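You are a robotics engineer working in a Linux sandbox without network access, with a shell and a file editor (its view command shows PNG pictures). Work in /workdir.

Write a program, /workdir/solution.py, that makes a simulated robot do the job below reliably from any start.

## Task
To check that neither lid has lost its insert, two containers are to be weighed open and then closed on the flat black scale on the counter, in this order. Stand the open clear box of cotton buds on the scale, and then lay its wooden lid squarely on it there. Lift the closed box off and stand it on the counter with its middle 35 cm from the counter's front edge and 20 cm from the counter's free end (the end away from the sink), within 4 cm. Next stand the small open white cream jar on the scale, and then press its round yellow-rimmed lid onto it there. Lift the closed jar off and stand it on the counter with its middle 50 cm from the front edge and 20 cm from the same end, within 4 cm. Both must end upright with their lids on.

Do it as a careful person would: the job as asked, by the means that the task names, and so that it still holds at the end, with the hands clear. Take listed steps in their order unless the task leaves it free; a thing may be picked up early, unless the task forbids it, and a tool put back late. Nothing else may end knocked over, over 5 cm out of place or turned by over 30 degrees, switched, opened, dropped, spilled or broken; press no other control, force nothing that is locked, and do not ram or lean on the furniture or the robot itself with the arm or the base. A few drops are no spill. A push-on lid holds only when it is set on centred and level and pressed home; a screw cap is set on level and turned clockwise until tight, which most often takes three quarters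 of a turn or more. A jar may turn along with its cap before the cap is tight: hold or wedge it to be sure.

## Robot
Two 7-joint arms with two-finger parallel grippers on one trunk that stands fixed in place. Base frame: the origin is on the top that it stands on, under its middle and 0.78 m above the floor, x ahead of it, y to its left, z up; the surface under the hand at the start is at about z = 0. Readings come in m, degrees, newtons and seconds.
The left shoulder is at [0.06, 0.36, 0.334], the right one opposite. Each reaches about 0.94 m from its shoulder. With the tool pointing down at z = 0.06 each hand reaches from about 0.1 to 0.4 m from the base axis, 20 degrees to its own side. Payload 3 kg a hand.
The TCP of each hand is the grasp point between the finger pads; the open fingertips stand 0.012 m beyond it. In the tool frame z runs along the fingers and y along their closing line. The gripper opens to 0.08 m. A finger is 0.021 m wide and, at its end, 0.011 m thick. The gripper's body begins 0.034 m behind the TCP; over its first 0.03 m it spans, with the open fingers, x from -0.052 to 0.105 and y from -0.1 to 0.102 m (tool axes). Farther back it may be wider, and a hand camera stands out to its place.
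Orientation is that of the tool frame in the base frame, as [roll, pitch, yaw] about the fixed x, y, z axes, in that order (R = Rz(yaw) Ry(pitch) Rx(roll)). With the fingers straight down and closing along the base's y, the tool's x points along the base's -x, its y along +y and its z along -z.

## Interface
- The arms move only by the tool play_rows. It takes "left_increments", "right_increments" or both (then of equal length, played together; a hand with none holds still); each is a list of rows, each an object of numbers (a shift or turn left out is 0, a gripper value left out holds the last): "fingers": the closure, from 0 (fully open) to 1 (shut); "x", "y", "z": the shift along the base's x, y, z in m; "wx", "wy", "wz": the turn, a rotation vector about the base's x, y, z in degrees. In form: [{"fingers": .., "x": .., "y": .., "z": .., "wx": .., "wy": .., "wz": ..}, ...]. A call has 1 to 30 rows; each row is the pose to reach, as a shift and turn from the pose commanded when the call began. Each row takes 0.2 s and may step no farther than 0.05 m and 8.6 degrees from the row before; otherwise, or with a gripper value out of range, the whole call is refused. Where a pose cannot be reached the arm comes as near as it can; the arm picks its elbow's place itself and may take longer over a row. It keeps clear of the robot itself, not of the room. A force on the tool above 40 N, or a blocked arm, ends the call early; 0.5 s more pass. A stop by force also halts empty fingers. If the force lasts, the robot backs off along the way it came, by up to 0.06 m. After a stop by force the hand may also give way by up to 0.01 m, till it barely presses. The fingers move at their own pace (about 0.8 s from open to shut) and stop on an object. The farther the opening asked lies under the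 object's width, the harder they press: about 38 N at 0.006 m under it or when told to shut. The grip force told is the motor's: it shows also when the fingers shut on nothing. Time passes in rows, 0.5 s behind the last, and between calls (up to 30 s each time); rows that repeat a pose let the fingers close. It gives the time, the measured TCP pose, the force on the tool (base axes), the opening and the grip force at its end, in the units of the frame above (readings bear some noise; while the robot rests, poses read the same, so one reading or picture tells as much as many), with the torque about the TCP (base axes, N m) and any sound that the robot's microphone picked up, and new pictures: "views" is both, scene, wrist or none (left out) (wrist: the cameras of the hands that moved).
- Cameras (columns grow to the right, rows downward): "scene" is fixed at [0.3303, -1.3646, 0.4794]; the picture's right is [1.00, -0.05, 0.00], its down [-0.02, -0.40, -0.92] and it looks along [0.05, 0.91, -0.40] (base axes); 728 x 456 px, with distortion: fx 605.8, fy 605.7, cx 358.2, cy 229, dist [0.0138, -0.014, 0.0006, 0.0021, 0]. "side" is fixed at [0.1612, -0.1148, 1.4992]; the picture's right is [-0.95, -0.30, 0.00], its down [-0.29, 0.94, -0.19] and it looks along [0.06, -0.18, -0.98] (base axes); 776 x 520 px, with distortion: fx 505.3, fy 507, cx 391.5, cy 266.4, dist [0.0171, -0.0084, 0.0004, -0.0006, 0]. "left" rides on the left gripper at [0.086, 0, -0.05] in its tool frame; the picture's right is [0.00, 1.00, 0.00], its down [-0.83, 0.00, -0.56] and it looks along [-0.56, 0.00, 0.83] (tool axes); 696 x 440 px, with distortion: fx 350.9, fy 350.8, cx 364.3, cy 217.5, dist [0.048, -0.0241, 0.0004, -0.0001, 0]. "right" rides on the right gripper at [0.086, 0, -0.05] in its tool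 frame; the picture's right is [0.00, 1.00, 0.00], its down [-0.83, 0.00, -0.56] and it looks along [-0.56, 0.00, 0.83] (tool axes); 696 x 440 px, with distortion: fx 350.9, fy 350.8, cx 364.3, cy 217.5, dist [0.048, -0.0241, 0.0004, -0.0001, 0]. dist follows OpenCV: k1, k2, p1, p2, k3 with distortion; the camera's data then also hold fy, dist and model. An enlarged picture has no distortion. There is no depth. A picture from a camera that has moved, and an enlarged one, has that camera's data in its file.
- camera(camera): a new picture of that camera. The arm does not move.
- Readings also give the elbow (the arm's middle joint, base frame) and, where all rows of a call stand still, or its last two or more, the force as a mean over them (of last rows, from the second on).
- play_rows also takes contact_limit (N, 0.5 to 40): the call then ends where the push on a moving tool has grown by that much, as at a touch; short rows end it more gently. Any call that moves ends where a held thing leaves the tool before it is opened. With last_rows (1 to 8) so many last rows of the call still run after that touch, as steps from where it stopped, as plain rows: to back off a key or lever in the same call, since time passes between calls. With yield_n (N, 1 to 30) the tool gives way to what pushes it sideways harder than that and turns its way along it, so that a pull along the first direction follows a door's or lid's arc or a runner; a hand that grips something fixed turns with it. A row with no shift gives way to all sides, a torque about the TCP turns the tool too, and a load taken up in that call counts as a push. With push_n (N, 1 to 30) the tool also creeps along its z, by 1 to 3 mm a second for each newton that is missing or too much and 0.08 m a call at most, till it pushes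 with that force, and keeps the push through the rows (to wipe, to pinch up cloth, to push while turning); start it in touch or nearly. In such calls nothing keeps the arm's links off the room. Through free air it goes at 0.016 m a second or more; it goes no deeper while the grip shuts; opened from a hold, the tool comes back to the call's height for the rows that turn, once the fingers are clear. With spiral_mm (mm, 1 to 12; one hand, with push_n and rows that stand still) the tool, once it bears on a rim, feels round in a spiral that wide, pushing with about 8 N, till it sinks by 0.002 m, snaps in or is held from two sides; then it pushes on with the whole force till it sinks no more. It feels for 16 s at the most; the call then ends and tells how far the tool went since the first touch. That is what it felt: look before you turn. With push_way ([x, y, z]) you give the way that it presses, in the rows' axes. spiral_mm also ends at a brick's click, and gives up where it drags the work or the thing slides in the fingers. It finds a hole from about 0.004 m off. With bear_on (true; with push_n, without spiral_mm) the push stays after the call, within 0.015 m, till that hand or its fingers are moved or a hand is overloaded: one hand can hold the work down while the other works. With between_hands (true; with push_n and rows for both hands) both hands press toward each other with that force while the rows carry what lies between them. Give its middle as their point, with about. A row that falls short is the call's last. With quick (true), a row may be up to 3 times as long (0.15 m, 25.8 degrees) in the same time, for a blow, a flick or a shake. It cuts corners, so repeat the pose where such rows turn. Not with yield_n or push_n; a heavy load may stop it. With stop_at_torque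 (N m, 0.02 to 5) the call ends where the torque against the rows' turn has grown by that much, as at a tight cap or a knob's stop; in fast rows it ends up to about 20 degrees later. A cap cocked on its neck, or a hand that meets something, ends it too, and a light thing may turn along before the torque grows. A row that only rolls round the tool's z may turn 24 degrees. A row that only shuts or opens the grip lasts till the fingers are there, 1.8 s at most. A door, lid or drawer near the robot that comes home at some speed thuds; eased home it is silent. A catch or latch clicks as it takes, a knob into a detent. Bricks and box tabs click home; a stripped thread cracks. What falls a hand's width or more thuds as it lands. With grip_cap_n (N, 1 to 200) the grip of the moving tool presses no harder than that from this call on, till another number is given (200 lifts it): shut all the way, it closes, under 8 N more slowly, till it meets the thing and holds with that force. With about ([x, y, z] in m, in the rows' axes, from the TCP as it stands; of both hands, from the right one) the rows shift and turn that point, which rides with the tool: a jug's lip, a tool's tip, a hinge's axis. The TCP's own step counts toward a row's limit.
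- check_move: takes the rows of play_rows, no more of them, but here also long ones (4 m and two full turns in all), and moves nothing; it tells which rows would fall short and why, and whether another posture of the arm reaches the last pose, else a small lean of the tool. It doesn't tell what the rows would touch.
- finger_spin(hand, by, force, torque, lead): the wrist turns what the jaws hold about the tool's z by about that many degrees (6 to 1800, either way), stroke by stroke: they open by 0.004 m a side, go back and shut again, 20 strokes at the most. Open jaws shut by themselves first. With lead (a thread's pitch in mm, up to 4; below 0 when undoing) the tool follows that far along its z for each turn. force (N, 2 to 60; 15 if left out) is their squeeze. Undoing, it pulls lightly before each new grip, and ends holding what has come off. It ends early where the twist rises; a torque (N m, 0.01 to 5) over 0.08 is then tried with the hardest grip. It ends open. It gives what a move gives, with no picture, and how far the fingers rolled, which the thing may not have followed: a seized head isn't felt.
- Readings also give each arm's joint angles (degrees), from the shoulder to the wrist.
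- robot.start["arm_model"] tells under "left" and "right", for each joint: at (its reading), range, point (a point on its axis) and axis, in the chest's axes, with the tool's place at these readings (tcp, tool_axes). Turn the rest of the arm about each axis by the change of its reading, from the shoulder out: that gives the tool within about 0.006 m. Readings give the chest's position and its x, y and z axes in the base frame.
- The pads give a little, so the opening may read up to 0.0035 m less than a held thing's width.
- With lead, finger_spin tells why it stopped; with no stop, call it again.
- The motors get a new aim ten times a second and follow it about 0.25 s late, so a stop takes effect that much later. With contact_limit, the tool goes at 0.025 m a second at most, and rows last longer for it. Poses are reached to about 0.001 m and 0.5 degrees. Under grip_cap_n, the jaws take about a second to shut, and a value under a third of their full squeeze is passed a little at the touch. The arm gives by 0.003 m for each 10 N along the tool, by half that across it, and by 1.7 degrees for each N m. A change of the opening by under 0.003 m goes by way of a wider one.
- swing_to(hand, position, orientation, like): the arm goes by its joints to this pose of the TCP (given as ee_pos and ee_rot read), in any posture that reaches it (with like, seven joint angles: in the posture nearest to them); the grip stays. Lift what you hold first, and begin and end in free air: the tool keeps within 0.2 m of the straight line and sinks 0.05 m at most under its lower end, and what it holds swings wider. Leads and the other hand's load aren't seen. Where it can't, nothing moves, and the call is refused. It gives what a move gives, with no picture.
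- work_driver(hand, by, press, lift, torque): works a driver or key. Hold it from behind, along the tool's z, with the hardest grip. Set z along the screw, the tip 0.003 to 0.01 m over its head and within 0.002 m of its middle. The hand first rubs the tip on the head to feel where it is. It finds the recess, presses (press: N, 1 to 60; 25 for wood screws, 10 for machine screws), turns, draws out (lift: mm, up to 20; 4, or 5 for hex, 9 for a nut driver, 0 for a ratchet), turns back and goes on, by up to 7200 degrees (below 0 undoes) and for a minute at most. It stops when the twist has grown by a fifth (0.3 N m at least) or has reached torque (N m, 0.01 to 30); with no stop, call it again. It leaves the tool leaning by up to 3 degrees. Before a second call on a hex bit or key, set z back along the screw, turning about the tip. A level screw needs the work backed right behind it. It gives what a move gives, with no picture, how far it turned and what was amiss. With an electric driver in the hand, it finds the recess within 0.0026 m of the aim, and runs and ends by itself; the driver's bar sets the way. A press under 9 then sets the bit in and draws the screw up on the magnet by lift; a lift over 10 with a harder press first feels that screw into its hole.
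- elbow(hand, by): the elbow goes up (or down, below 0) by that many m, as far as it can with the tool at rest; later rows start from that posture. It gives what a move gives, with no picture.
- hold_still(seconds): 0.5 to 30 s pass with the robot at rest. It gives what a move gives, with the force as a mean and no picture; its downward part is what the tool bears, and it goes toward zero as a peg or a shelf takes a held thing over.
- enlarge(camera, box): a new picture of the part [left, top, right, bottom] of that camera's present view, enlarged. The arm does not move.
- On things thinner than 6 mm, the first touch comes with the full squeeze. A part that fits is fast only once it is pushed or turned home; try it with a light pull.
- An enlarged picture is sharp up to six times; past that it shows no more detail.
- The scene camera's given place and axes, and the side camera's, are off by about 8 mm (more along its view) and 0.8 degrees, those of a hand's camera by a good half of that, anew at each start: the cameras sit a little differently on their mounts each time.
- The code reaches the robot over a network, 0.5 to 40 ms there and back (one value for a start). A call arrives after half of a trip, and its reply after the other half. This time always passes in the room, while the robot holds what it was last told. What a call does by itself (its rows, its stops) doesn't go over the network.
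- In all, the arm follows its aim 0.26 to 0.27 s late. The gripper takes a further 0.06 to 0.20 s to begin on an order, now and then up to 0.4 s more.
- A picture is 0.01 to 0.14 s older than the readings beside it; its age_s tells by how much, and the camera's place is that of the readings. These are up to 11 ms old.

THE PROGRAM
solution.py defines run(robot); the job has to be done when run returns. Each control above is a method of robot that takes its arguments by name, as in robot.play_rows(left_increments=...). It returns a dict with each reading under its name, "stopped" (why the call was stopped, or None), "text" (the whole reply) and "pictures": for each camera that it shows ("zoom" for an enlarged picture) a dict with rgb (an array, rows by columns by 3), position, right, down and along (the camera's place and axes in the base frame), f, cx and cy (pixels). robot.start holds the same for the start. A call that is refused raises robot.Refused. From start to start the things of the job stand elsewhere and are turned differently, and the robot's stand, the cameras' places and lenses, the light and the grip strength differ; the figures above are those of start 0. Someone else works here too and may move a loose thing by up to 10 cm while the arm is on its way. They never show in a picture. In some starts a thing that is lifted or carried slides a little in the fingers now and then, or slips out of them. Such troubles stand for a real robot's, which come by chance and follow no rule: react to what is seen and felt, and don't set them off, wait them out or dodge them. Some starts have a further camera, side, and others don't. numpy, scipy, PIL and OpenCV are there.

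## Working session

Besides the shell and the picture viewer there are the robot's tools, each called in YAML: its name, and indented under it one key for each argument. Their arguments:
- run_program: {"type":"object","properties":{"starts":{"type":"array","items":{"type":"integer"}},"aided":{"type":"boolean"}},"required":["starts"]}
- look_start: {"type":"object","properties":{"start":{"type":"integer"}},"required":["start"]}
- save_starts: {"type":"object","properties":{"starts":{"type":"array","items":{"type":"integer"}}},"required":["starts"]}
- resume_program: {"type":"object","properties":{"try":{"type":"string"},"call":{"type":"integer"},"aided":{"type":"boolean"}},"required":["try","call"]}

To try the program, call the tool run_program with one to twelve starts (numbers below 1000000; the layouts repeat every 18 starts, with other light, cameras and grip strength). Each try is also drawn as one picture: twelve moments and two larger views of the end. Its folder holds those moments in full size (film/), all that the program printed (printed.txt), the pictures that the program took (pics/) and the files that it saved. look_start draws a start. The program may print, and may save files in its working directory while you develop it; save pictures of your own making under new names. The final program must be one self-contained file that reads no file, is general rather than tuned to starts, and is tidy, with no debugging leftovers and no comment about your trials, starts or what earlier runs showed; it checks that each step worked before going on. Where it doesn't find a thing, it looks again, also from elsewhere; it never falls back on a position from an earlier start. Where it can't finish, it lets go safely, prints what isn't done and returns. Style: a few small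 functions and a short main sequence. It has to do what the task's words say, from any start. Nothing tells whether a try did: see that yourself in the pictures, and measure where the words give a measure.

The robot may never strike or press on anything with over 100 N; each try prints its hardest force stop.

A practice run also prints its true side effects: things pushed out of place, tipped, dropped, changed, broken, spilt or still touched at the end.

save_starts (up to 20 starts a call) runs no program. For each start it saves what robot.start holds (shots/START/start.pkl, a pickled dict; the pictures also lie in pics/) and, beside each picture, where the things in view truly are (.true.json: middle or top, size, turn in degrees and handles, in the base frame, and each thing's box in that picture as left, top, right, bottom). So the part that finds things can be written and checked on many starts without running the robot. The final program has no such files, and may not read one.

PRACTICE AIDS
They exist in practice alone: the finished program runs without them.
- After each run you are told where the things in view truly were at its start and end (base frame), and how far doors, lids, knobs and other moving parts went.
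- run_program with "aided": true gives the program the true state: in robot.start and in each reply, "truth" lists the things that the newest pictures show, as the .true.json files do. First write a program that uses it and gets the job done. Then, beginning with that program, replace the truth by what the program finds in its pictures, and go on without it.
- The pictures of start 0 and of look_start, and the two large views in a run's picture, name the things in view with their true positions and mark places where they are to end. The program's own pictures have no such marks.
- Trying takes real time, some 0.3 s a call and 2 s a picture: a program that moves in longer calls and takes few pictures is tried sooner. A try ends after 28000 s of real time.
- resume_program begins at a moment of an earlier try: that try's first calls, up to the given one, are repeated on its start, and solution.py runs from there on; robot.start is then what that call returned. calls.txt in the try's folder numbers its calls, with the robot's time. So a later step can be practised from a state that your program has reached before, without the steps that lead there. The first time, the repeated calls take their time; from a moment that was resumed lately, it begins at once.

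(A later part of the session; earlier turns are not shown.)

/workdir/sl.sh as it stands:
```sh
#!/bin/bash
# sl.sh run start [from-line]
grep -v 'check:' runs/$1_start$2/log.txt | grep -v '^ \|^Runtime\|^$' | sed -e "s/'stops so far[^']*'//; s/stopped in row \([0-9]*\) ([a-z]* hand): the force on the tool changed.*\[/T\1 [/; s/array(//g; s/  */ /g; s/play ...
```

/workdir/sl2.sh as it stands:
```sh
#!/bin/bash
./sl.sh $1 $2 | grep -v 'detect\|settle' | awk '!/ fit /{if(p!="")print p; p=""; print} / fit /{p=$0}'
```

run_program:
  starts: [160,220,221,222,223,224,225,226,227,228,229,230]

```text
start 160: the program ran to its end; ended at 391 s after 209 calls; force stops 0; side effects: none; picture: runs/040_start160/film.png
truly, at the start (base frame, m): cotton bud box middle [0.489, 0.22, 0.02], turned -110.0 degrees; bathroom scale pan top [0.27, 0.028, 0.024], turned 0.0 degrees; cotton bud box lid middle [0.643, 0.035, 0.006], turned -65.0 degrees; bathroom counter top [0.32, 0.385, 0.0], turned 0.0 degrees; body butter jar middle [0.167, 0.222, 0.025], turned -130.0 degrees; lid middle [0.61, 0.31, 0.202], turned -90.0 degrees; conditioner bottle flip lid middle [0.61, -0.16, 0.2], turned to -0.0 degrees (shut 0.0, open 150.0); mouthwash bottle middle [0.61, 0.31, 0.107], turned -90.0 degrees; conditioner bottle middle [0.61, -0.16, 0.097], turned -90.0 degrees; toothpaste tube middle [0.63, 0.45, 0.083], turned -90.0 degrees; lid middle [0.51, -0.06, 0.005], turned 0.0 degrees; tumbler middle [0.5, 0.4, 0.046], turned -90.0 degrees; cotton bud middle [0.514, 0.211, 0.006], turned -110.0 degrees; cotton bud middle [0.509, 0.215, 0.006], turned -110.0 degrees; cotton bud middle [0.502, 0.214, 0.006], turned -110.0 degrees; cotton bud middle [0.497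, 0.217, 0.006], turned -109.0 degrees
truly, at the end (base frame, m): cotton bud box middle [0.284, -0.246, 0.02], turned -75.0 degrees; bathroom scale pan top [0.27, 0.028, 0.024], turned 0.0 degrees; cotton bud box lid middle [0.285, -0.247, 0.042], turned -75.0 degrees; bathroom counter top [0.32, 0.385, 0.0], turned 0.0 degrees; body butter jar middle [0.436, -0.245, 0.025], turned -130.0 degrees; soap pump middle [0.414, 0.52, 0.165], slid to -0.0 (shut 0.0, open 0.016); lid middle [0.61, 0.31, 0.202], turned -90.0 degrees; soap pump collar middle [0.43, 0.52, 0.076], turned 0.0 degrees
truly, parts that move: conditioner bottle flip lid turns from 0 (shut) to 150 (open) degrees: -0 at the start, -0 to -0 on the way, -0 at the end; soap pump slides from 0 (shut) to 16 (open) mm: -0 at the start, -0 to -0 on the way, -0 at the end; tilting mirror glass turns from 0 (shut) to 40 (open) degrees: 0 at the start, 0 to 0 on the way, 0 at the end
Both containers were weighed open and closed, and stand shut at their places.

start 220: the program ran to its end; ended at 371 s after 202 calls; force stops 0; side effects: none; picture: runs/040_start220/film.png
truly, at the start (base frame, m): cotton bud box middle [0.409, 0.175, 0.02], turned -100.0 degrees; bathroom scale pan top [0.27, -0.022, 0.024], turned 0.0 degrees; cotton bud box lid middle [0.598, -0.003, 0.006], turned -2.0 degrees; bathroom counter top [0.32, 0.335, 0.0], turned 0.0 degrees; body butter jar middle [0.198, 0.163, 0.025], turned -2.0 degrees; lid middle [0.61, 0.26, 0.202], turned -90.0 degrees; conditioner bottle flip lid middle [0.61, -0.21, 0.2], turned to -0.0 degrees (shut 0.0, open 150.0); conditioner bottle middle [0.61, -0.21, 0.097], turned -90.0 degrees; mouthwash bottle middle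 [0.61, 0.26, 0.107], turned -90.0 degrees; lid middle [0.51, -0.11, 0.005], turned 0.0 degrees; toothpaste tube middle [0.63, 0.4, 0.083], turned -90.0 degrees; tumbler middle [0.5, 0.35, 0.046], turned -90.0 degrees; succulent middle [0.635, -0.41, 0.053], turned -90.0 degrees; bathroom scale middle [0.27, -0.04, 0.012], turned 0.0 degrees; cotton bud middle [0.435, 0.17, 0.006], turned -100.0 degrees; cotton bud middle [0.429, 0.173, 0.006], turned -101.0 degrees
truly, at the end (base frame, m): cotton bud box middle [0.281, -0.297, 0.02], turned 105.0 degrees; bathroom scale pan top [0.27, -0.022, 0.024], turned 0.0 degrees; cotton bud box lid middle [0.28, -0.299, 0.042], turned -75.0 degrees; bathroom counter top [0.32, 0.335, 0.0], turned 0.0 degrees; body butter jar middle [0.431, -0.298, 0.025], turned -2.0 degrees; soap pump middle [0.414, 0.47, 0.165], slid to -0.0 (shut 0.0, open 0.016); soap pump collar middle [0.43, 0.47, 0.076], turned 0.0 degrees; lid middle [0.61, 0.26, 0.202], turned -90.0 degrees; conditioner bottle flip lid middle [0.61, -0.21, 0.2], turned to -0.0 degrees (shut 0.0, open 150.0); soap dispenser middle [0.43, 0.47, 0.068], turned 0.0 degrees
truly, parts that move: conditioner bottle flip lid turns from 0 (shut) to 150 (open) degrees: -0 at the start, -0 to -0 on the way, -0 at the end; soap pump slides from 0 (shut) to 16 (open) mm: -0 at the start, -0 to -0 on the way, -0 at the end; tilting mirror glass turns from 0 (shut) to 40 (open) degrees: 0 at the start, 0 to 0 on the way, 0 at the end
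Both containers were weighed open and closed, and stand shut at their places.

start 221: the program ran to its end; ended at 432 s after 228 calls; force stops 0; side effects: none; picture: runs/040_start221/film.png
truly, at the start (base frame, m): cotton bud box middle [0.475, 0.16, 0.02], turned 0.0 degrees; bathroom scale pan top [0.27, -0.022, 0.024], turned 0.0 degrees; cotton bud box lid middle [0.537, 0.054, 0.006], turned -177.0 degrees; bathroom counter top [0.32, 0.335, 0.0], turned 0.0 degrees; body butter jar middle [0.265, 0.18, 0.025], turned -133.0 degrees; lid middle [0.61, 0.26, 0.202], turned -90.0 degrees; conditioner bottle flip lid middle [0.61, -0.21, 0.2], turned to -0.0 degrees (shut 0.0, open 150.0); mouthwash bottle middle [0.61, 0.26, 0.107], turned -90.0 degrees; conditioner bottle middle [0.61, -0.21, 0.097], turned -90.0 degrees; toothpaste tube middle [0.63, 0.4, 0.083], turned -90.0 degrees; tumbler middle [0.5, 0.35, 0.046], turned -90.0 degrees; soap pump middle [0.414, 0.47, 0.165], slid to -0.0 (shut 0.0, open 0.016); tilting mirror glass middle [0.6, 0.58, 0.19], turned to 0.0 degrees (shut 0.0, open 40.0); soap pump collar middle [0.43, 0.47, 0.076], turned 0.0 degrees; lid middle [0.51, -0.11, 0.005], turned 0.0 degrees; cotton bud middle [0.475, 0.186, 0.006], turned 0.0 degrees
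truly, at the end (base frame, m): cotton bud box middle [0.29, -0.299, 0.02], turned -76.0 degrees; bathroom scale pan top [0.27, -0.022, 0.024], turned 0.0 degrees; cotton bud box lid middle [0.291, -0.3, 0.042], turned 104.0 degrees; bathroom counter top [0.32, 0.335, 0.0], turned 0.0 degrees; body butter jar middle [0.44, -0.305, 0.025], turned -127.0 degrees; soap pump middle [0.414, 0.47, 0.165], slid to -0.0 (shut 0.0, open 0.016); soap pump collar middle [0.43, 0.47, 0.076], turned 0.0 degrees; lid middle [0.61, 0.26, 0.202], turned -90.0 degrees; conditioner bottle flip lid middle [0.61, -0.21, 0.2], turned to -0.0 degrees (shut 0.0, open 150.0); tilting mirror glass middle [0.6, 0.58, 0.19], turned to 0.0 degrees (shut 0.0, open 40.0); soap dispenser middle [0.43, 0.47, 0.068], turned 0.0 degrees; lid middle [0.44, -0.305, 0.048], turned 0.0 degrees
truly, parts that move: conditioner bottle flip lid turns from 0 (shut) to 150 (open) degrees: -0 at the start, -0 to -0 on the way, -0 at the end; soap pump slides from 0 (shut) to 16 (open) mm: -0 at the start, -0 to -0 on the way, -0 at the end; tilting mirror glass turns from 0 (shut) to 40 (open) degrees: 0 at the start, 0 to 0 on the way, 0 at the end
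Looking again: the right hand lost what it held.
Both containers were weighed open and closed, and stand shut at their places.

start 222: the program ran to its end; ended at 403 s after 209 calls; force stops 0; side effects: none; picture: runs/040_start222/film.png
truly, at the start (base frame, m): cotton bud box middle [0.493, -0.383, 0.02], turned -21.0 degrees; bathroom scale pan top [0.27, -0.572, 0.024], turned 0.0 degrees; cotton bud box lid middle [0.483, -0.549, 0.006], turned -90.0 degrees; bathroom counter top [0.32, -0.215, 0.0], turned 0.0 degrees; body butter jar middle [0.054, -0.15, 0.025], turned 120.0 degrees; tilting mirror glass middle [0.6, 0.03, 0.19], turned to 0.0 degrees (shut 0.0, open 40.0); soap pump middle [0.414, -0.08, 0.165], slid to -0.0 (shut 0.0, open 0.016); lid middle [0.61, -0.29, 0.202], turned -90.0 degrees; cotton bud middle [0.483, -0.407, 0.006], turned -21.0 degrees; cotton bud middle [0.487, -0.403, 0.006], turned -21.0 degrees; cotton bud middle [0.486, -0.396, 0.006], turned -21.0 degrees; cotton bud middle [0.49, -0.391, 0.006], turned -22.0 degrees; cotton bud middle [0.494, -0.386, 0.006], turned -22.0 degrees; soap pump collar middle [0.43, -0.08, 0.076], turned 0.0 degrees; cotton bud middle [0.492, -0.38, 0.006], turned -21.0 degrees; cotton bud middle [0.496, -0.375, 0.006], turned -21.0 degrees
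truly, at the end (base frame, m): cotton bud box middle [0.288, -0.846, 0.02], turned 46.0 degrees; bathroom scale pan top [0.27, -0.572, 0.024], turned 0.0 degrees; cotton bud box lid middle [0.29, -0.845, 0.042], turned -135.0 degrees; bathroom counter top [0.32, -0.215, 0.0], turned 0.0 degrees; body butter jar middle [0.439, -0.846, 0.025], turned 49.0 degrees; ceiling light switch middle [0.51, 0.609, 0.427], turned to 7.0 degrees (shut -7.0, open 7.0); mirror light switch middle [0.56, 0.609, 0.427], turned to 7.0 degrees (shut -7.0, open 7.0); fan switch middle [0.61, 0.609, 0.427], turned to -7.0 degrees (shut -7.0, open 7.0); worn brush head middle [0.6, 0.37, 0.202], turned 0.0 degrees; lid middle [0.61, -0.29, 0.202], turned -90.0 degrees; hair dryer plug middle [0.51, 0.608, 0.17], turned 0.0 degrees; soap pump middle [0.414, -0.08, 0.165], slid to -0.0 (shut 0.0, open 0.016)
truly, parts that move: tilting mirror glass turns from 0 (shut) to 40 (open) degrees: 0 at the start, 0 to 0 on the way, 0 at the end; soap pump slides from 0 (shut) to 16 (open) mm: -0 at the start, -0 to -0 on the way, -0 at the end; conditioner bottle flip lid turns from 0 (shut) to 150 (open) degrees: -0 at the start, -0 to -0 on the way, -0 at the end; ceiling light switch turns from -7 (shut) to 7 (open) degrees: 7 at the start, 7 to 7 on the way, 7 at the end; mirror light switch turns from -7 (shut) to 7 (open) degrees: 7 at the start, 7 to 7 on the way, 7 at the end; fan switch turns from -7 (shut) to 7 (open) degrees: -7 at the start, -7 to -7 on the way, -7 at the end; right upper drawer slides from 0 (shut) to 410 (open) mm: 0 at the start, 0 to 0 on the way, 0 at the end; left upper drawer slides from 0 (shut) to 410 (open) mm: 0 at the start, 0 to 0 on the way, 0 at the end
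Looking again: the right hand lost what it held.
Both containers were weighed open and closed, and stand shut at their places.

start 223: the program ran to its end; ended at 393 s after 214 calls; force stops 0; side effects: none; picture: runs/040_start223/film.png
truly, at the start (base frame, m): cotton bud box middle [0.475, 0.21, 0.02], turned 0.0 degrees; bathroom scale pan top [0.27, 0.028, 0.024], turned 0.0 degrees; cotton bud box lid middle [0.599, 0.141, 0.006], turned -51.0 degrees; bathroom counter top [0.32, 0.385, 0.0], turned 0.0 degrees; body butter jar middle [0.174, 0.247, 0.025], turned -142.0 degrees; lid middle [0.61, 0.31, 0.202], turned -90.0 degrees; conditioner bottle flip lid middle [0.61, -0.16, 0.2], turned to -0.0 degrees (shut 0.0, open 150.0); mouthwash bottle middle [0.61, 0.31, 0.107], turned -90.0 degrees; conditioner bottle middle [0.61, -0.16, 0.097], turned -90.0 degrees; toothpaste tube middle [0.63, 0.45, 0.083], turned -90.0 degrees; tumbler middle [0.5, 0.4, 0.046], turned -90.0 degrees; soap pump middle [0.414, 0.52, 0.165], slid to -0.0 (shut 0.0, open 0.016); soap pump collar middle [0.43, 0.52, 0.076], turned 0.0 degrees; tilting mirror glass middle [0.6, 0.63, 0.19], turned to 0.0 degrees (shut 0.0, open 40.0); cotton bud middle [0.475, 0.236, 0.006], turned 0.0 degrees; cotton bud middle [0.473, 0.23, 0.006], turned 0.0 degrees
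truly, at the end (base frame, m): cotton bud box middle [0.29, -0.248, 0.02], turned -46.0 degrees; bathroom scale pan top [0.27, 0.028, 0.024], turned 0.0 degrees; cotton bud box lid middle [0.29, -0.248, 0.042], turned -45.0 degrees; bathroom counter top [0.32, 0.385, 0.0], turned 0.0 degrees; body butter jar middle [0.439, -0.249, 0.025], turned -143.0 degrees; soap pump middle [0.414, 0.52, 0.165], slid to -0.0 (shut 0.0, open 0.016); lid middle [0.61, 0.31, 0.202], turned -90.0 degrees; soap pump collar middle [0.43, 0.52, 0.076], turned 0.0 degrees
truly, parts that move: conditioner bottle flip lid turns from 0 (shut) to 150 (open) degrees: -0 at the start, -0 to -0 on the way, -0 at the end; soap pump slides from 0 (shut) to 16 (open) mm: -0 at the start, -0 to -0 on the way, -0 at the end; tilting mirror glass turns from 0 (shut) to 40 (open) degrees: 0 at the start, 0 to 0 on the way, 0 at the end
Both containers were weighed open and closed, and stand shut at their places.

start 224: the program ran to its end; ended at 474 s after 341 calls; force stops 0; side effects: none; picture: runs/040_start224/film.png
truly, at the start (base frame, m): cotton bud box middle [0.475, 0.11, 0.02], turned 0.0 degrees; bathroom scale pan top [0.27, -0.072, 0.024], turned 0.0 degrees; cotton bud box lid middle [0.617, -0.025, 0.006], turned 47.0 degrees; bathroom counter top [0.32, 0.285, 0.0], turned 0.0 degrees; body butter jar middle [0.074, 0.224, 0.025], turned 120.0 degrees; conditioner bottle flip lid middle [0.61, -0.26, 0.2], turned to -0.0 degrees (shut 0.0, open 150.0); lid middle [0.61, 0.21, 0.202], turned -90.0 degrees; conditioner bottle middle [0.61, -0.26, 0.097], turned -90.0 degrees; succulent middle [0.635, -0.46, 0.053], turned -90.0 degrees; mouthwash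 bottle middle [0.61, 0.21, 0.107], turned -90.0 degrees; lid middle [0.51, -0.16, 0.005], turned 0.0 degrees; cotton bud middle [0.477, 0.124, 0.006], turned 0.0 degrees; cotton bud middle [0.475, 0.136, 0.006], turned 0.0 degrees; cotton bud middle [0.475, 0.119, 0.006], turned 0.0 degrees; cotton bud middle [0.473, 0.13, 0.006], turned 0.0 degrees; cotton bud middle [0.477, 0.107, 0.006], turned 0.0 degrees
truly, at the end (base frame, m): cotton bud box middle [0.283, -0.347, 0.02], turned -60.0 degrees; bathroom scale pan top [0.27, -0.072, 0.024], turned 0.0 degrees; cotton bud box lid middle [0.282, -0.346, 0.042], turned 120.0 degrees; bathroom counter top [0.32, 0.285, 0.0], turned 0.0 degrees; body butter jar middle [0.434, -0.346, 0.025], turned 120.0 degrees; soap pump middle [0.414, 0.42, 0.165], slid to -0.0 (shut 0.0, open 0.016); soap pump collar middle [0.43, 0.42, 0.076], turned 0.0 degrees; conditioner bottle flip lid middle [0.61, -0.26, 0.2], turned to -0.0 degrees (shut 0.0, open 150.0); tilting mirror glass middle [0.6, 0.53, 0.19], turned to 0.0 degrees (shut 0.0, open 40.0); lid middle [0.61, 0.21, 0.202], turned -90.0 degrees; soap dispenser middle [0.43, 0.42, 0.068], turned 0.0 degrees; lid middle [0.434, -0.346, 0.048], turned 0.0 degrees
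truly, parts that move: conditioner bottle flip lid turns from 0 (shut) to 150 (open) degrees: -0 at the start, -0 to -0 on the way, -0 at the end; soap pump slides from 0 (shut) to 16 (open) mm: -0 at the start, -0 to -0 on the way, -0 at the end; tilting mirror glass turns from 0 (shut) to 40 (open) degrees: 0 at the start, 0 to 0 on the way, 0 at the end
Both containers were weighed open and closed, and stand shut at their places.

start 225: the program ran to its end; ended at 393 s after 220 calls; force stops 0; side effects: none; picture: runs/040_start225/film.png
truly, at the start (base frame, m): cotton bud box middle [0.475, 0.11, 0.02], turned 0.0 degrees; bathroom scale pan top [0.27, -0.072, 0.024], turned 0.0 degrees; cotton bud box lid middle [0.618, 0.021, 0.006], turned 46.0 degrees; bathroom counter top [0.32, 0.285, 0.0], turned 0.0 degrees; body butter jar middle [0.105, 0.222, 0.025], turned 25.0 degrees; conditioner bottle flip lid middle [0.61, -0.26, 0.2], turned to -0.0 degrees (shut 0.0, open 150.0); lid middle [0.61, 0.21, 0.202], turned -90.0 degrees; conditioner bottle middle [0.61, -0.26, 0.097], turned -90.0 degrees; mouthwash bottle middle [0.61, 0.21, 0.107], turned -90.0 degrees; lid middle [0.51, -0.16, 0.005], turned 0.0 degrees; toothpaste tube middle [0.63, 0.35, 0.083], turned -90.0 degrees; tumbler middle [0.5, 0.3, 0.046], turned -90.0 degrees; succulent middle [0.635, -0.46, 0.053], turned -90.0 degrees; cotton bud middle [0.475, 0.136, 0.006], turned 0.0 degrees; cotton bud middle [0.477, 0.124, 0.006], turned 0.0 degrees; cotton bud middle [0.473, 0.13, 0.006], turned 0.0 degrees
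truly, at the end (base frame, m): cotton bud box middle [0.291, -0.35, 0.02], turned -76.0 degrees; bathroom scale pan top [0.27, -0.072, 0.024], turned 0.0 degrees; cotton bud box lid middle [0.29, -0.351, 0.042], turned -76.0 degrees; bathroom counter top [0.32, 0.285, 0.0], turned 0.0 degrees; body butter jar middle [0.44, -0.354, 0.025], turned 25.0 degrees; soap pump middle [0.414, 0.42, 0.165], slid to -0.0 (shut 0.0, open 0.016); soap pump collar middle [0.43, 0.42, 0.076], turned 0.0 degrees; conditioner bottle flip lid middle [0.61, -0.26, 0.2], turned to -0.0 degrees (shut 0.0, open 150.0); lid middle [0.61, 0.21, 0.202], turned -90.0 degrees; tilting mirror glass middle [0.6, 0.53, 0.19], turned to 0.0 degrees (shut 0.0, open 40.0); soap dispenser middle [0.43, 0.42, 0.068], turned 0.0 degrees; lid middle [0.44, -0.354, 0.048], turned -1.0 degrees
truly, parts that move: conditioner bottle flip lid turns from 0 (shut) to 150 (open) degrees: -0 at the start, -0 to -0 on the way, -0 at the end; soap pump slides from 0 (shut) to 16 (open) mm: -0 at the start, -0 to -0 on the way, -0 at the end; tilting mirror glass turns from 0 (shut) to 40 (open) degrees: 0 at the start, 0 to 0 on the way, 0 at the end
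Both containers were weighed open and closed, and stand shut at their places.

start 226: the program ran to its end; ended at 361 s after 191 calls; force stops 0; side effects: none; picture: runs/040_start226/film.png
truly, at the start (base frame, m): cotton bud box middle [0.475, 0.11, 0.02], turned 0.0 degrees; bathroom scale pan top [0.27, -0.072, 0.024], turned 0.0 degrees; cotton bud box lid middle [0.617, -0.058, 0.006], turned 159.0 degrees; bathroom counter top [0.32, 0.285, 0.0], turned 0.0 degrees; body butter jar middle [0.159, 0.174, 0.025], turned -179.0 degrees; lid middle [0.61, 0.21, 0.202], turned -90.0 degrees; conditioner bottle flip lid middle [0.61, -0.26, 0.2], turned to -0.0 degrees (shut 0.0, open 150.0); conditioner bottle middle [0.61, -0.26, 0.097], turned -90.0 degrees; mouthwash bottle middle [0.61, 0.21, 0.107], turned -90.0 degrees; cotton bud middle [0.475, 0.136, 0.006], turned 0.0 degrees; cotton bud middle [0.477, 0.124, 0.006], turned 0.0 degrees; cotton bud middle [0.473, 0.13, 0.006], turned 0.0 degrees; cotton bud middle [0.475, 0.119, 0.006], turned 0.0 degrees; cotton bud middle [0.477, 0.107, 0.006], turned 0.0 degrees; cotton bud middle [0.473, 0.113, 0.006], turned 0.0 degrees; cotton bud middle [0.475, 0.101, 0.006], turned 0.0 degrees
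truly, at the end (base frame, m): cotton bud box middle [0.283, -0.35, 0.02], turned -30.0 degrees; bathroom scale pan top [0.27, -0.072, 0.024], turned 0.0 degrees; cotton bud box lid middle [0.284, -0.351, 0.042], turned 150.0 degrees; bathroom counter top [0.32, 0.285, 0.0], turned 0.0 degrees; body butter jar middle [0.433, -0.352, 0.025], turned 151.0 degrees; soap pump middle [0.414, 0.42, 0.165], slid to -0.0 (shut 0.0, open 0.016); soap pump collar middle [0.43, 0.42, 0.076], turned 0.0 degrees; conditioner bottle flip lid middle [0.61, -0.26, 0.2], turned to -0.0 degrees (shut 0.0, open 150.0); lid middle [0.61, 0.21, 0.202], turned -90.0 degrees; soap dispenser middle [0.43, 0.42, 0.068], turned 0.0 degrees; lid middle [0.433, -0.352, 0.048], turned -38.0 degrees
truly, parts that move: conditioner bottle flip lid turns from 0 (shut) to 150 (open) degrees: -0 at the start, -0 to -0 on the way, -0 at the end; soap pump slides from 0 (shut) to 16 (open) mm: -0 at the start, -0 to -0 on the way, -0 at the end; tilting mirror glass turns from 0 (shut) to 40 (open) degrees: 0 at the start, 0 to 0 on the way, 0 at the end
Both containers were weighed open and closed, and stand shut at their places.

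start 227: the program ran to its end; ended at 2148 s after 8744 calls; force stops 0; side effects: none; picture: runs/040_start227/film.png
truly, at the start (base frame, m): cotton bud box middle [0.468, 0.125, 0.02], turned 24.0 degrees; bathroom scale pan top [0.27, -0.072, 0.024], turned 0.0 degrees; cotton bud box lid middle [0.491, -0.031, 0.006], turned -152.0 degrees; bathroom counter top [0.32, 0.285, 0.0], turned 0.0 degrees; body butter jar middle [0.024, 0.136, 0.025], turned -99.0 degrees; lid middle [0.61, 0.21, 0.202], turned -90.0 degrees; conditioner bottle flip lid middle [0.61, -0.26, 0.2], turned to -0.0 degrees (shut 0.0, open 150.0); mouthwash bottle middle [0.61, 0.21, 0.107], turned -90.0 degrees; conditioner bottle middle [0.61, -0.26, 0.097], turned -90.0 degrees; cotton bud middle [0.478, 0.101, 0.006], turned 24.0 degrees; cotton bud middle [0.478, 0.107, 0.006], turned 24.0 degrees; cotton bud middle [0.472, 0.111, 0.006], turned 24.0 degrees; cotton bud middle [0.472, 0.117, 0.006], turned 23.0 degrees; cotton bud middle [0.471, 0.123, 0.006], turned 23.0 degrees; cotton bud middle [0.465, 0.127, 0.006], turned 24.0 degrees; cotton bud middle [0.465, 0.133, 0.006], turned 24.0 degrees
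truly, at the end (base frame, m): cotton bud box middle [0.283, -0.352, 0.02], turned -60.0 degrees; bathroom scale pan top [0.27, -0.072, 0.024], turned 0.0 degrees; cotton bud box lid middle [0.282, -0.351, 0.042], turned 120.0 degrees; bathroom counter top [0.32, 0.285, 0.0], turned 0.0 degrees; body butter jar middle [0.433, -0.353, 0.025], turned 142.0 degrees; lid middle [0.433, -0.353, 0.048], turned 16.0 degrees; cotton bud middle [0.306, -0.34, 0.006], turned -61.0 degrees; cotton bud middle [0.3, -0.341, 0.006], turned -61.0 degrees; conditioner bottle flip lid middle [0.61, -0.26, 0.2], turned to -0.0 degrees (shut 0.0, open 150.0); cotton bud middle [0.296, -0.347, 0.006], turned -60.0 degrees; cotton bud middle [0.291, -0.348, 0.006], turned -60.0 degrees; cotton bud middle [0.285, -0.35, 0.006], turned -60.0 degrees; cotton bud middle [0.281, -0.355, 0.006], turned -61.0 degrees; cotton bud middle [0.275, -0.357, 0.006], turned -61.0 degrees; conditioner bottle middle [0.61, -0.26, 0.097], turned -90.0 degrees; cotton bud middle [0.269, -0.358, 0.006], turned -60.0 degrees
truly, parts that move: conditioner bottle flip lid turns from 0 (shut) to 150 (open) degrees: -0 at the start, -0 to -0 on the way, -0 at the end; soap pump slides from 0 (shut) to 16 (open) mm: -0 at the start, -0 to -0 on the way, -0 at the end; tilting mirror glass turns from 0 (shut) to 40 (open) degrees: 0 at the start, 0 to 0 on the way, 0 at the end; right upper drawer slides from 0 (shut) to 410 (open) mm: 0 at the start, 0 to 0 on the way, 0 at the end
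Looking again: no hand has a free way to move the jar.
Looking again: no hand has a free way to move the jar.
Looking again: no hand has a free way to move the jar.
Looking again: no hand has a free way to move the jar.
Looking again: the left hand did not arrive: out of reach.
Looking again: the left hand did not arrive: out of reach.
Looking again: the left hand did not arrive: out of reach.
Looking again: the left hand did not arrive: out of reach.
Looking again: the left hand did not arrive: out of reach.
Looking again: the left hand did not arrive: out of reach.
CRASH ')
                         ^^^^^^^^^^^^^^^^^^^^^^^^^^^^^^^^^^^^^^^
RuntimeError: too many troubles

start 228: the program ran to its end; ended at 345 s after 214 calls; force stops 0; side effects: none; picture: runs/040_start228/film.png
truly, at the start (base frame, m): cotton bud box middle [0.458, 0.214, 0.02], turned 2.0 degrees; bathroom scale pan top [0.27, 0.028, 0.024], turned 0.0 degrees; cotton bud box lid middle [0.557, 0.047, 0.006], turned 151.0 degrees; bathroom counter top [0.32, 0.385, 0.0], turned 0.0 degrees; body butter jar middle [0.04, 0.215, 0.025], turned -102.0 degrees; lid middle [0.61, 0.31, 0.202], turned -90.0 degrees; conditioner bottle flip lid middle [0.61, -0.16, 0.2], turned to -0.0 degrees (shut 0.0, open 150.0); conditioner bottle middle [0.61, -0.16, 0.097], turned -90.0 degrees; mouthwash bottle middle [0.61, 0.31, 0.107], turned -90.0 degrees; lid middle [0.51, -0.06, 0.005], turned 0.0 degrees; tumbler middle [0.5, 0.4, 0.046], turned -90.0 degrees; cotton bud middle [0.457, 0.24, 0.006], turned 2.0 degrees; cotton bud middle [0.459, 0.229, 0.006], turned 3.0 degrees; cotton bud middle [0.455, 0.234, 0.006], turned 2.0 degrees; cotton bud middle [0.458, 0.223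, 0.006], turned 3.0 degrees; succulent middle [0.635, -0.36, 0.053], turned -90.0 degrees
truly, at the end (base frame, m): cotton bud box middle [0.282, -0.25, 0.02], turned -45.0 degrees; bathroom scale pan top [0.27, 0.028, 0.024], turned 0.0 degrees; cotton bud box lid middle [0.282, -0.25, 0.042], turned 135.0 degrees; bathroom counter top [0.32, 0.385, 0.0], turned 0.0 degrees; body butter jar middle [0.432, -0.252, 0.025], turned -102.0 degrees; soap pump middle [0.414, 0.52, 0.165], slid to -0.0 (shut 0.0, open 0.016); soap pump collar middle [0.43, 0.52, 0.076], turned 0.0 degrees; lid middle [0.61, 0.31, 0.202], turned -90.0 degrees
truly, parts that move: conditioner bottle flip lid turns from 0 (shut) to 150 (open) degrees: -0 at the start, -0 to -0 on the way, -0 at the end; soap pump slides from 0 (shut) to 16 (open) mm: -0 at the start, -0 to -0 on the way, -0 at the end; tilting mirror glass turns from 0 (shut) to 40 (open) degrees: 0 at the start, 0 to 0 on the way, 0 at the end; right upper drawer slides from 0 (shut) to 410 (open) mm: 0 at the start, 0 to 0 on the way, 0 at the end
Both containers were weighed open and closed, and stand shut at their places.

start 229: the program ran to its end; ended at 411 s after 479 calls; force stops 0; side effects: none; picture: runs/040_start229/film.png
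truly, at the start (base frame, m): cotton bud box middle [0.494, 0.19, 0.02], turned -153.0 degrees; bathroom scale pan top [0.27, 0.028, 0.024], turned 0.0 degrees; cotton bud box lid middle [0.489, 0.067, 0.006], turned 14.0 degrees; bathroom counter top [0.32, 0.385, 0.0], turned 0.0 degrees; body butter jar middle [-0.014, 0.14, 0.025], turned -138.0 degrees; conditioner bottle flip lid middle [0.61, -0.16, 0.2], turned to -0.0 degrees (shut 0.0, open 150.0); lid middle [0.61, 0.31, 0.202], turned -90.0 degrees; conditioner bottle middle [0.61, -0.16, 0.097], turned -90.0 degrees; mouthwash bottle middle [0.61, 0.31, 0.107], turned -90.0 degrees; cotton bud middle [0.505, 0.173, 0.006], turned -154.0 degrees; cotton bud middle [0.506, 0.167, 0.006], turned -154.0 degrees; cotton bud middle [0.499, 0.176, 0.006], turned -153.0 degrees; cotton bud middle [0.498, 0.182, 0.006], turned -153.0 degrees; cotton bud middle [0.497, 0.188, 0.006], turned -153.0 degrees; cotton bud middle [0.491, 0.192, 0.006], turned -154.0 degrees; cotton bud middle [0.49, 0.198, 0.006], turned -154.0 degrees
truly, at the end (base frame, m): cotton bud box middle [0.285, -0.251, 0.02], turned 135.0 degrees; bathroom scale pan top [0.27, 0.028, 0.024], turned 0.0 degrees; cotton bud box lid middle [0.285, -0.251, 0.042], turned -45.0 degrees; bathroom counter top [0.32, 0.385, 0.0], turned 0.0 degrees; body butter jar middle [0.436, -0.251, 0.025], turned -138.0 degrees; soap pump middle [0.414, 0.52, 0.165], slid to -0.0 (shut 0.0, open 0.016); lid middle [0.61, 0.31, 0.202], turned -90.0 degrees; soap pump collar middle [0.43, 0.52, 0.076], turned 0.0 degrees
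truly, parts that move: conditioner bottle flip lid turns from 0 (shut) to 150 (open) degrees: -0 at the start, -0 to -0 on the way, -0 at the end; soap pump slides from 0 (shut) to 16 (open) mm: -0 at the start, -0 to -0 on the way, -0 at the end; tilting mirror glass turns from 0 (shut) to 40 (open) degrees: 0 at the start, 0 to 0 on the way, 0 at the end; right upper drawer slides from 0 (shut) to 410 (open) mm: 0 at the start, 0 to 0 on the way, 0 at the end; right lower drawer slides from 0 (shut) to 410 (open) mm: 0 at the start, 0 to 0 on the way, 0 at the end
Both containers were weighed open and closed, and stand shut at their places.

start 230: the program ran to its end; ended at 447 s after 269 calls; force stops 0; side effects: none; picture: runs/040_start230/film.png
truly, at the start (base frame, m): cotton bud box middle [0.483, 0.092, 0.02], turned -11.0 degrees; bathroom scale pan top [0.27, -0.072, 0.024], turned 0.0 degrees; cotton bud box lid middle [0.605, -0.043, 0.006], turned 28.0 degrees; bathroom counter top [0.32, 0.285, 0.0], turned 0.0 degrees; body butter jar middle [0.0, 0.219, 0.025], turned -26.0 degrees; lid middle [0.61, 0.21, 0.202], turned -90.0 degrees; conditioner bottle flip lid middle [0.61, -0.26, 0.2], turned to -0.0 degrees (shut 0.0, open 150.0); conditioner bottle middle [0.61, -0.26, 0.097], turned -90.0 degrees; mouthwash bottle middle [0.61, 0.21, 0.107], turned -90.0 degrees; succulent middle [0.635, -0.46, 0.053], turned -90.0 degrees; cotton bud middle [0.488, 0.118, 0.006], turned -11.0 degrees; cotton bud middle [0.487, 0.106, 0.006], turned -11.0 degrees; cotton bud middle [0.485, 0.112, 0.006], turned -11.0 degrees; cotton bud middle [0.485, 0.101, 0.006], turned -10.0 degrees; cotton bud middle [0.482, 0.095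, 0.006], turned -11.0 degrees; cotton bud middle [0.484, 0.089, 0.006], turned -11.0 degrees
truly, at the end (base frame, m): cotton bud box middle [0.282, -0.348, 0.02], turned -62.0 degrees; bathroom scale pan top [0.27, -0.072, 0.024], turned 0.0 degrees; cotton bud box lid middle [0.281, -0.349, 0.042], turned -62.0 degrees; bathroom counter top [0.32, 0.285, 0.0], turned 0.0 degrees; body butter jar middle [0.431, -0.35, 0.025], turned -56.0 degrees; soap pump middle [0.414, 0.42, 0.165], slid to -0.0 (shut 0.0, open 0.016); soap pump collar middle [0.43, 0.42, 0.076], turned 0.0 degrees; conditioner bottle flip lid middle [0.61, -0.26, 0.2], turned to -0.0 degrees (shut 0.0, open 150.0); tilting mirror glass middle [0.6, 0.53, 0.19], turned to 0.0 degrees (shut 0.0, open 40.0); lid middle [0.61, 0.21, 0.202], turned -90.0 degrees; soap dispenser middle [0.43, 0.42, 0.068], turned 0.0 degrees; lid middle [0.431, -0.35, 0.048], turned -28.0 degrees
truly, parts that move: conditioner bottle flip lid turns from 0 (shut) to 150 (open) degrees: -0 at the start, -0 to -0 on the way, -0 at the end; soap pump slides from 0 (shut) to 16 (open) mm: -0 at the start, -0 to -0 on the way, -0 at the end; tilting mirror glass turns from 0 (shut) to 40 (open) degrees: 0 at the start, 0 to 0 on the way, 0 at the end
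Looking again: the left hand lost what it held.
Both containers were weighed open and closed, and stand shut at their places.
```

```bash
cd /workdir; W=220 ./sl2.sh 040 227 | tail -75; grep -n "check:" runs/040_start227/log.txt | tail -5
```

```text
[3334|695s] fit 83 cream [-0.0811 0.1821 0. 0. ] share 0.39 
[3337|702s] stand_on_scale jar
[3337|702s] move jar
[5011|702s] plan 4889 None
[5011|702s] TROUBLE no hand has a free way to move the jar
[5031|1017s] survey [-0.065 -0.553] wall 0.695 {'sca': [0.271, -0.092, 0.0, 0.0], 'woo': [0.283, -0.352, 0.036, -60.0], 'yel': [0.509, -0.162, 0.0, 0.0], 'jar': [0.023, 0.134, 0.0, 0.0]} [[-1.7, 4.8, 3.6], [3.9, -3.9, 3.
[5031|1017s] stand_on_scale jar
[5031|1017s] move jar
[5315|1017s] plan 5173 left 0 [ 0.023 0.134 0.043 -90. -20. ] via [0. 0.] lift 0.042 [0.2 0. ] end [ 0.271 -0.092 0.067 -90. -20. ]
[5316|1088s] fit 98 cream [-0.0736 0.1786 0. 0. ] share 0.42 
[5319|1096s] stand_on_scale jar
[5319|1096s] move jar
[6462|1096s] plan 6317 left 0 [ -0.0736 0.1786 0.043 -105. -20. ] via [0. 0.] lift 0.130 [ 0.15 -0.06] end [ 0.271 -0.092 0.067 -105. -20. ]
[6463|1295s] fit 113 cream [-0.1623 0.2486 0. 0. ] share 0.37 
[6466|1302s] stand_on_scale jar
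[6466|1302s] move jar
[7045|1302s] plan 6897 None
[7045|1302s] TROUBLE no hand has a free way to move the jar
[7067|1579s] survey [-0.068 -0.553] wall 0.695 {'sca': [0.272, -0.092, 0.0, 0.0], 'woo': [0.282, -0.352, 0.036, -60.0], 'yel': [0.508, -0.16, 0.0, 0.0], 'jar': [0.022, 0.134, 0.0, 0.0]} [[-1.7, 4.8, 3.6], [3.9, -3.9, 3.7
[7067|1579s] stand_on_scale jar
[7067|1579s] move jar
[7293|1579s] plan 7123 left 0 [ 0.022 0.134 0.043 -90. -20. ] via [0. 0.] lift 0.042 [0.2 0. ] end [ 0.272 -0.092 0.067 -90. -20. ]
[7294|1648s] fit 128 cream [-0.0745 0.1796 0. 0. ] share 0.47 
[7297|1655s] stand_on_scale jar
[7297|1655s] move jar
[8593|1655s] plan 8420 None
[8593|1655s] TROUBLE no hand has a free way to move the jar
[8615|1966s] survey [-0.067 -0.553] wall 0.695 {'sca': [0.273, -0.092, 0.0, 0.0], 'woo': [0.283, -0.352, 0.036, -60.0], 'yel': [0.509, -0.16, 0.0, 0.0], 'jar': [0.023, 0.134, 0.0, 0.0]} [[-1.7, 4.8, 3.6], [3.9, -3.9, 3.7
[8615|1966s] stand_on_scale jar
[8615|1966s] move jar
[8640|1966s] plan 8445 right 0 [ 0.023 0.134 0.036 255. -15. ] via [0.15 0.06] lift 0.042 [0.2 0. ] end [ 0.273 -0.092 0.06 120. -15. ]
[8642|2007s] fit 143 cream [0.0242 0.1356 0. 0. ] share 0.98 
[8649|2018s] pr right [0.0245, 0.1353, 0.0364] F [-0.2, 0.9, -0.4] gap 0.0801 
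[8654|2022s] grip right 1 0.0627 34.9 [ 0.0239 0.1357 0.036 254.8743 -14.9 ]
[8657|2032s] pr right [0.2725, -0.0912, 0.06] F [0.7, 1.0, 0.3] gap 0.0627 T11 
[8658|2033s] pr right [0.2725, -0.0923, 0.0597] F [0.1, 0.3, 0.2] gap 0.0627 T2 
[8659|2034s] pr right [0.2725, -0.0922, 0.0597] F [0.6, -0.8, 0.8] gap 0.0627 T2 
[8661|2037s] fit 158 jar [ 0.2729 -0.0929 0.024 0. ] share 1.00 
[8664|2045s] put_lid_on jar
[8666|2045s] plan 8449 left 0 [ 0.509 -0.16 0.0145 -45. 0. ] via [0. 0.] lift 0.042 [0. 0.] end [ 0.2729 -0.0929 0.0915 -45. 0. ]
[8667|2051s] fit 173 jar [ 0.2655 -0.1506 0.024 0. ] share 0.74 
[8670|2059s] put_lid_on jar
[8672|2059s] plan 8452 left 0 [ 0.509 -0.16 0.0145 -45. 0. ] via [0. 0.] lift 0.042 [0. 0.] end [ 0.2655 -0.1506 0.0915 -45. 0. ]
[8674|2071s] fit 191 yellow lid [ 0.5095 -0.161 0. 0. ] share 0.95 
[8681|2081s] pr left [0.51, -0.1614, 0.014] F [-0.7, 0.1, -0.3] gap 0.0799 
[8686|2086s] grip left 1 0.071 35.0 [ 0.5091 -0.1613 0.0145 -45.3009 -0.5 ]
[8687|2090s] fit 193 yellow lid [ 0.2661 -0.1503 0.0911 -44.8005] share 0.98 
[8693|2096s] pr left [0.2693, -0.1542, 0.0879] F [0.3, 0.7, 0.4] gap 0.071 
[8695|2100s] pr left [0.2656, -0.1485, 0.0831] F [-0.5, 1.0, 4.2] gap 0.071 
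[8696|2102s] pr left [0.2656, -0.1483, 0.0822] F [0.1, 0.2, 0.9] gap 0.071 T5 ['heard: snap']
[8698|2104s] fit 196 yellow lid [ 0.2644 -0.1489 0.067 0. ] share 1.00 
[8701|2111s] move yellow lid
[8703|2111s] plan 8456 left 0 [ 0.2644 -0.1489 0.07 -30. 15. ] via [0. 0.] lift 0.020 [0. 0.] end [ 0.433 -0.353 0.046 -15. 15. ]
[8704|2118s] fit 199 yellow lid [ 0.2646 -0.1489 0.067 0. ] share 1.00 
[8708|2125s] pr left [0.2639, -0.1493, 0.0699] F [-1.1, -0.7, -0.1] gap 0.0799 
[8711|2128s] grip left 1 0.0706 34.7 [ 0.2653 -0.1493 0.0703 -30.2511 14.8001]
[8713|2137s] pr left [0.433, -0.3529, 0.0464] F [-0.4, -0.4, 0.1] gap 0.0706 T18 
[8714|2138s] pr left [0.4334, -0.353, 0.0465] F [-0.1, -0.7, -2.3] gap 0.0706 T3 
[8716|2140s] fit 202 yellow lid [ 0.432 -0.3536 0.043 0. ] share 1.00 
[8720|2142s] pr left [0.4209, -0.3507, 0.1772] F [-0.3, 0.4, -0.7] gap 0.0801 ['left hand out of reach, approached as far as the arm can: row 2 (row 2: the arm would meet the other arm; short by 0.016']
[8720|2142s] TROUBLE the left hand did not arrive: out of reach
[8724|2143s] pr left [0.421, -0.3509, 0.1782] F [0.4, 0.9, -0.9] gap 0.0801 ['left hand out of reach, approached as far as the arm can: row 1 (row 1: the arm would meet the other arm; short by 0.03 ']
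[8724|2143s] TROUBLE the left hand did not arrive: out of reach
[8728|2144s] pr left [0.4211, -0.3508, 0.1782] F [-0.1, -0.3, 0.8] gap 0.0801 ['left hand out of reach, approached as far as the arm can: row 1 (row 1: the arm would meet the other arm; short by 0.031']
[8728|2144s] TROUBLE the left hand did not arrive: out of reach
[8732|2145s] pr left [0.4211, -0.3508, 0.1781] F [0.3, 0.0, -0.2] gap 0.0801 ['left hand out of reach, approached as far as the arm can: row 1 (row 1: the arm would meet the other arm; short by 0.03 ']
[8732|2145s] TROUBLE the left hand did not arrive: out of reach
[8736|2146s] pr left [0.4211, -0.3508, 0.1782] F [0.2, 0.3, -0.2] gap 0.0801 ['left hand out of reach, approached as far as the arm can: row 1 (row 1: the arm would meet the other arm; short by 0.03 ']
[8736|2146s] TROUBLE the left hand did not arrive: out of reach
[8740|2147s] pr left [0.4211, -0.3508, 0.1781] F [0.1, 0.7, 0.5] gap 0.0801 ['left hand out of reach, approached as far as the arm can: row 1 (row 1: the arm would meet the other arm; short by 0.03 ']
[8740|2147s] TROUBLE the left hand did not arrive: out of reach
[8744|2148s] pr left [0.4211, -0.3508, 0.1781] F [-0.1, -0.5, 0.6] gap 0.0801 ['left hand out of reach, approached as far as the arm can: row 1 (row 1: the arm would meet the other arm; short by 0.031']
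[8744|2148s] TROUBLE the left hand did not arrive: out of reach
[8744|2148s] CRASH Traceback (most recent call last):
[8744|2148s] end
8754:      check: left hand would fall short: row 2, 3, 4, 5, 6 (row 2: the arm would meet the other arm; short by 0.122 m and 0.0 degrees; another posture of the arm reaches the last pose)
8755:      check: left hand would fall short: row 2, 3, 4, 5, 6 (row 2: the arm would meet the other arm; short by 0.122 m and 0.0 degrees; another posture of the arm reaches the last pose)
8758:      check: left hand would fall short: row 2, 3, 4, 5, 6 (row 2: the arm would meet the other arm; short by 0.122 m and 0.0 degrees; another posture of the arm reaches the last pose)
8759:      check: left hand would fall short: row 2, 3, 4, 5, 6 (row 2: the arm would meet the other arm; short by 0.122 m and 0.0 degrees; another posture of the arm reaches the last pose)
8760:      check: left hand would fall short: row 2, 3, 4, 5, 6 (row 2: the arm would meet the other arm; short by 0.122 m and 0.0 degrees; another posture of the arm reaches the last pose)
```

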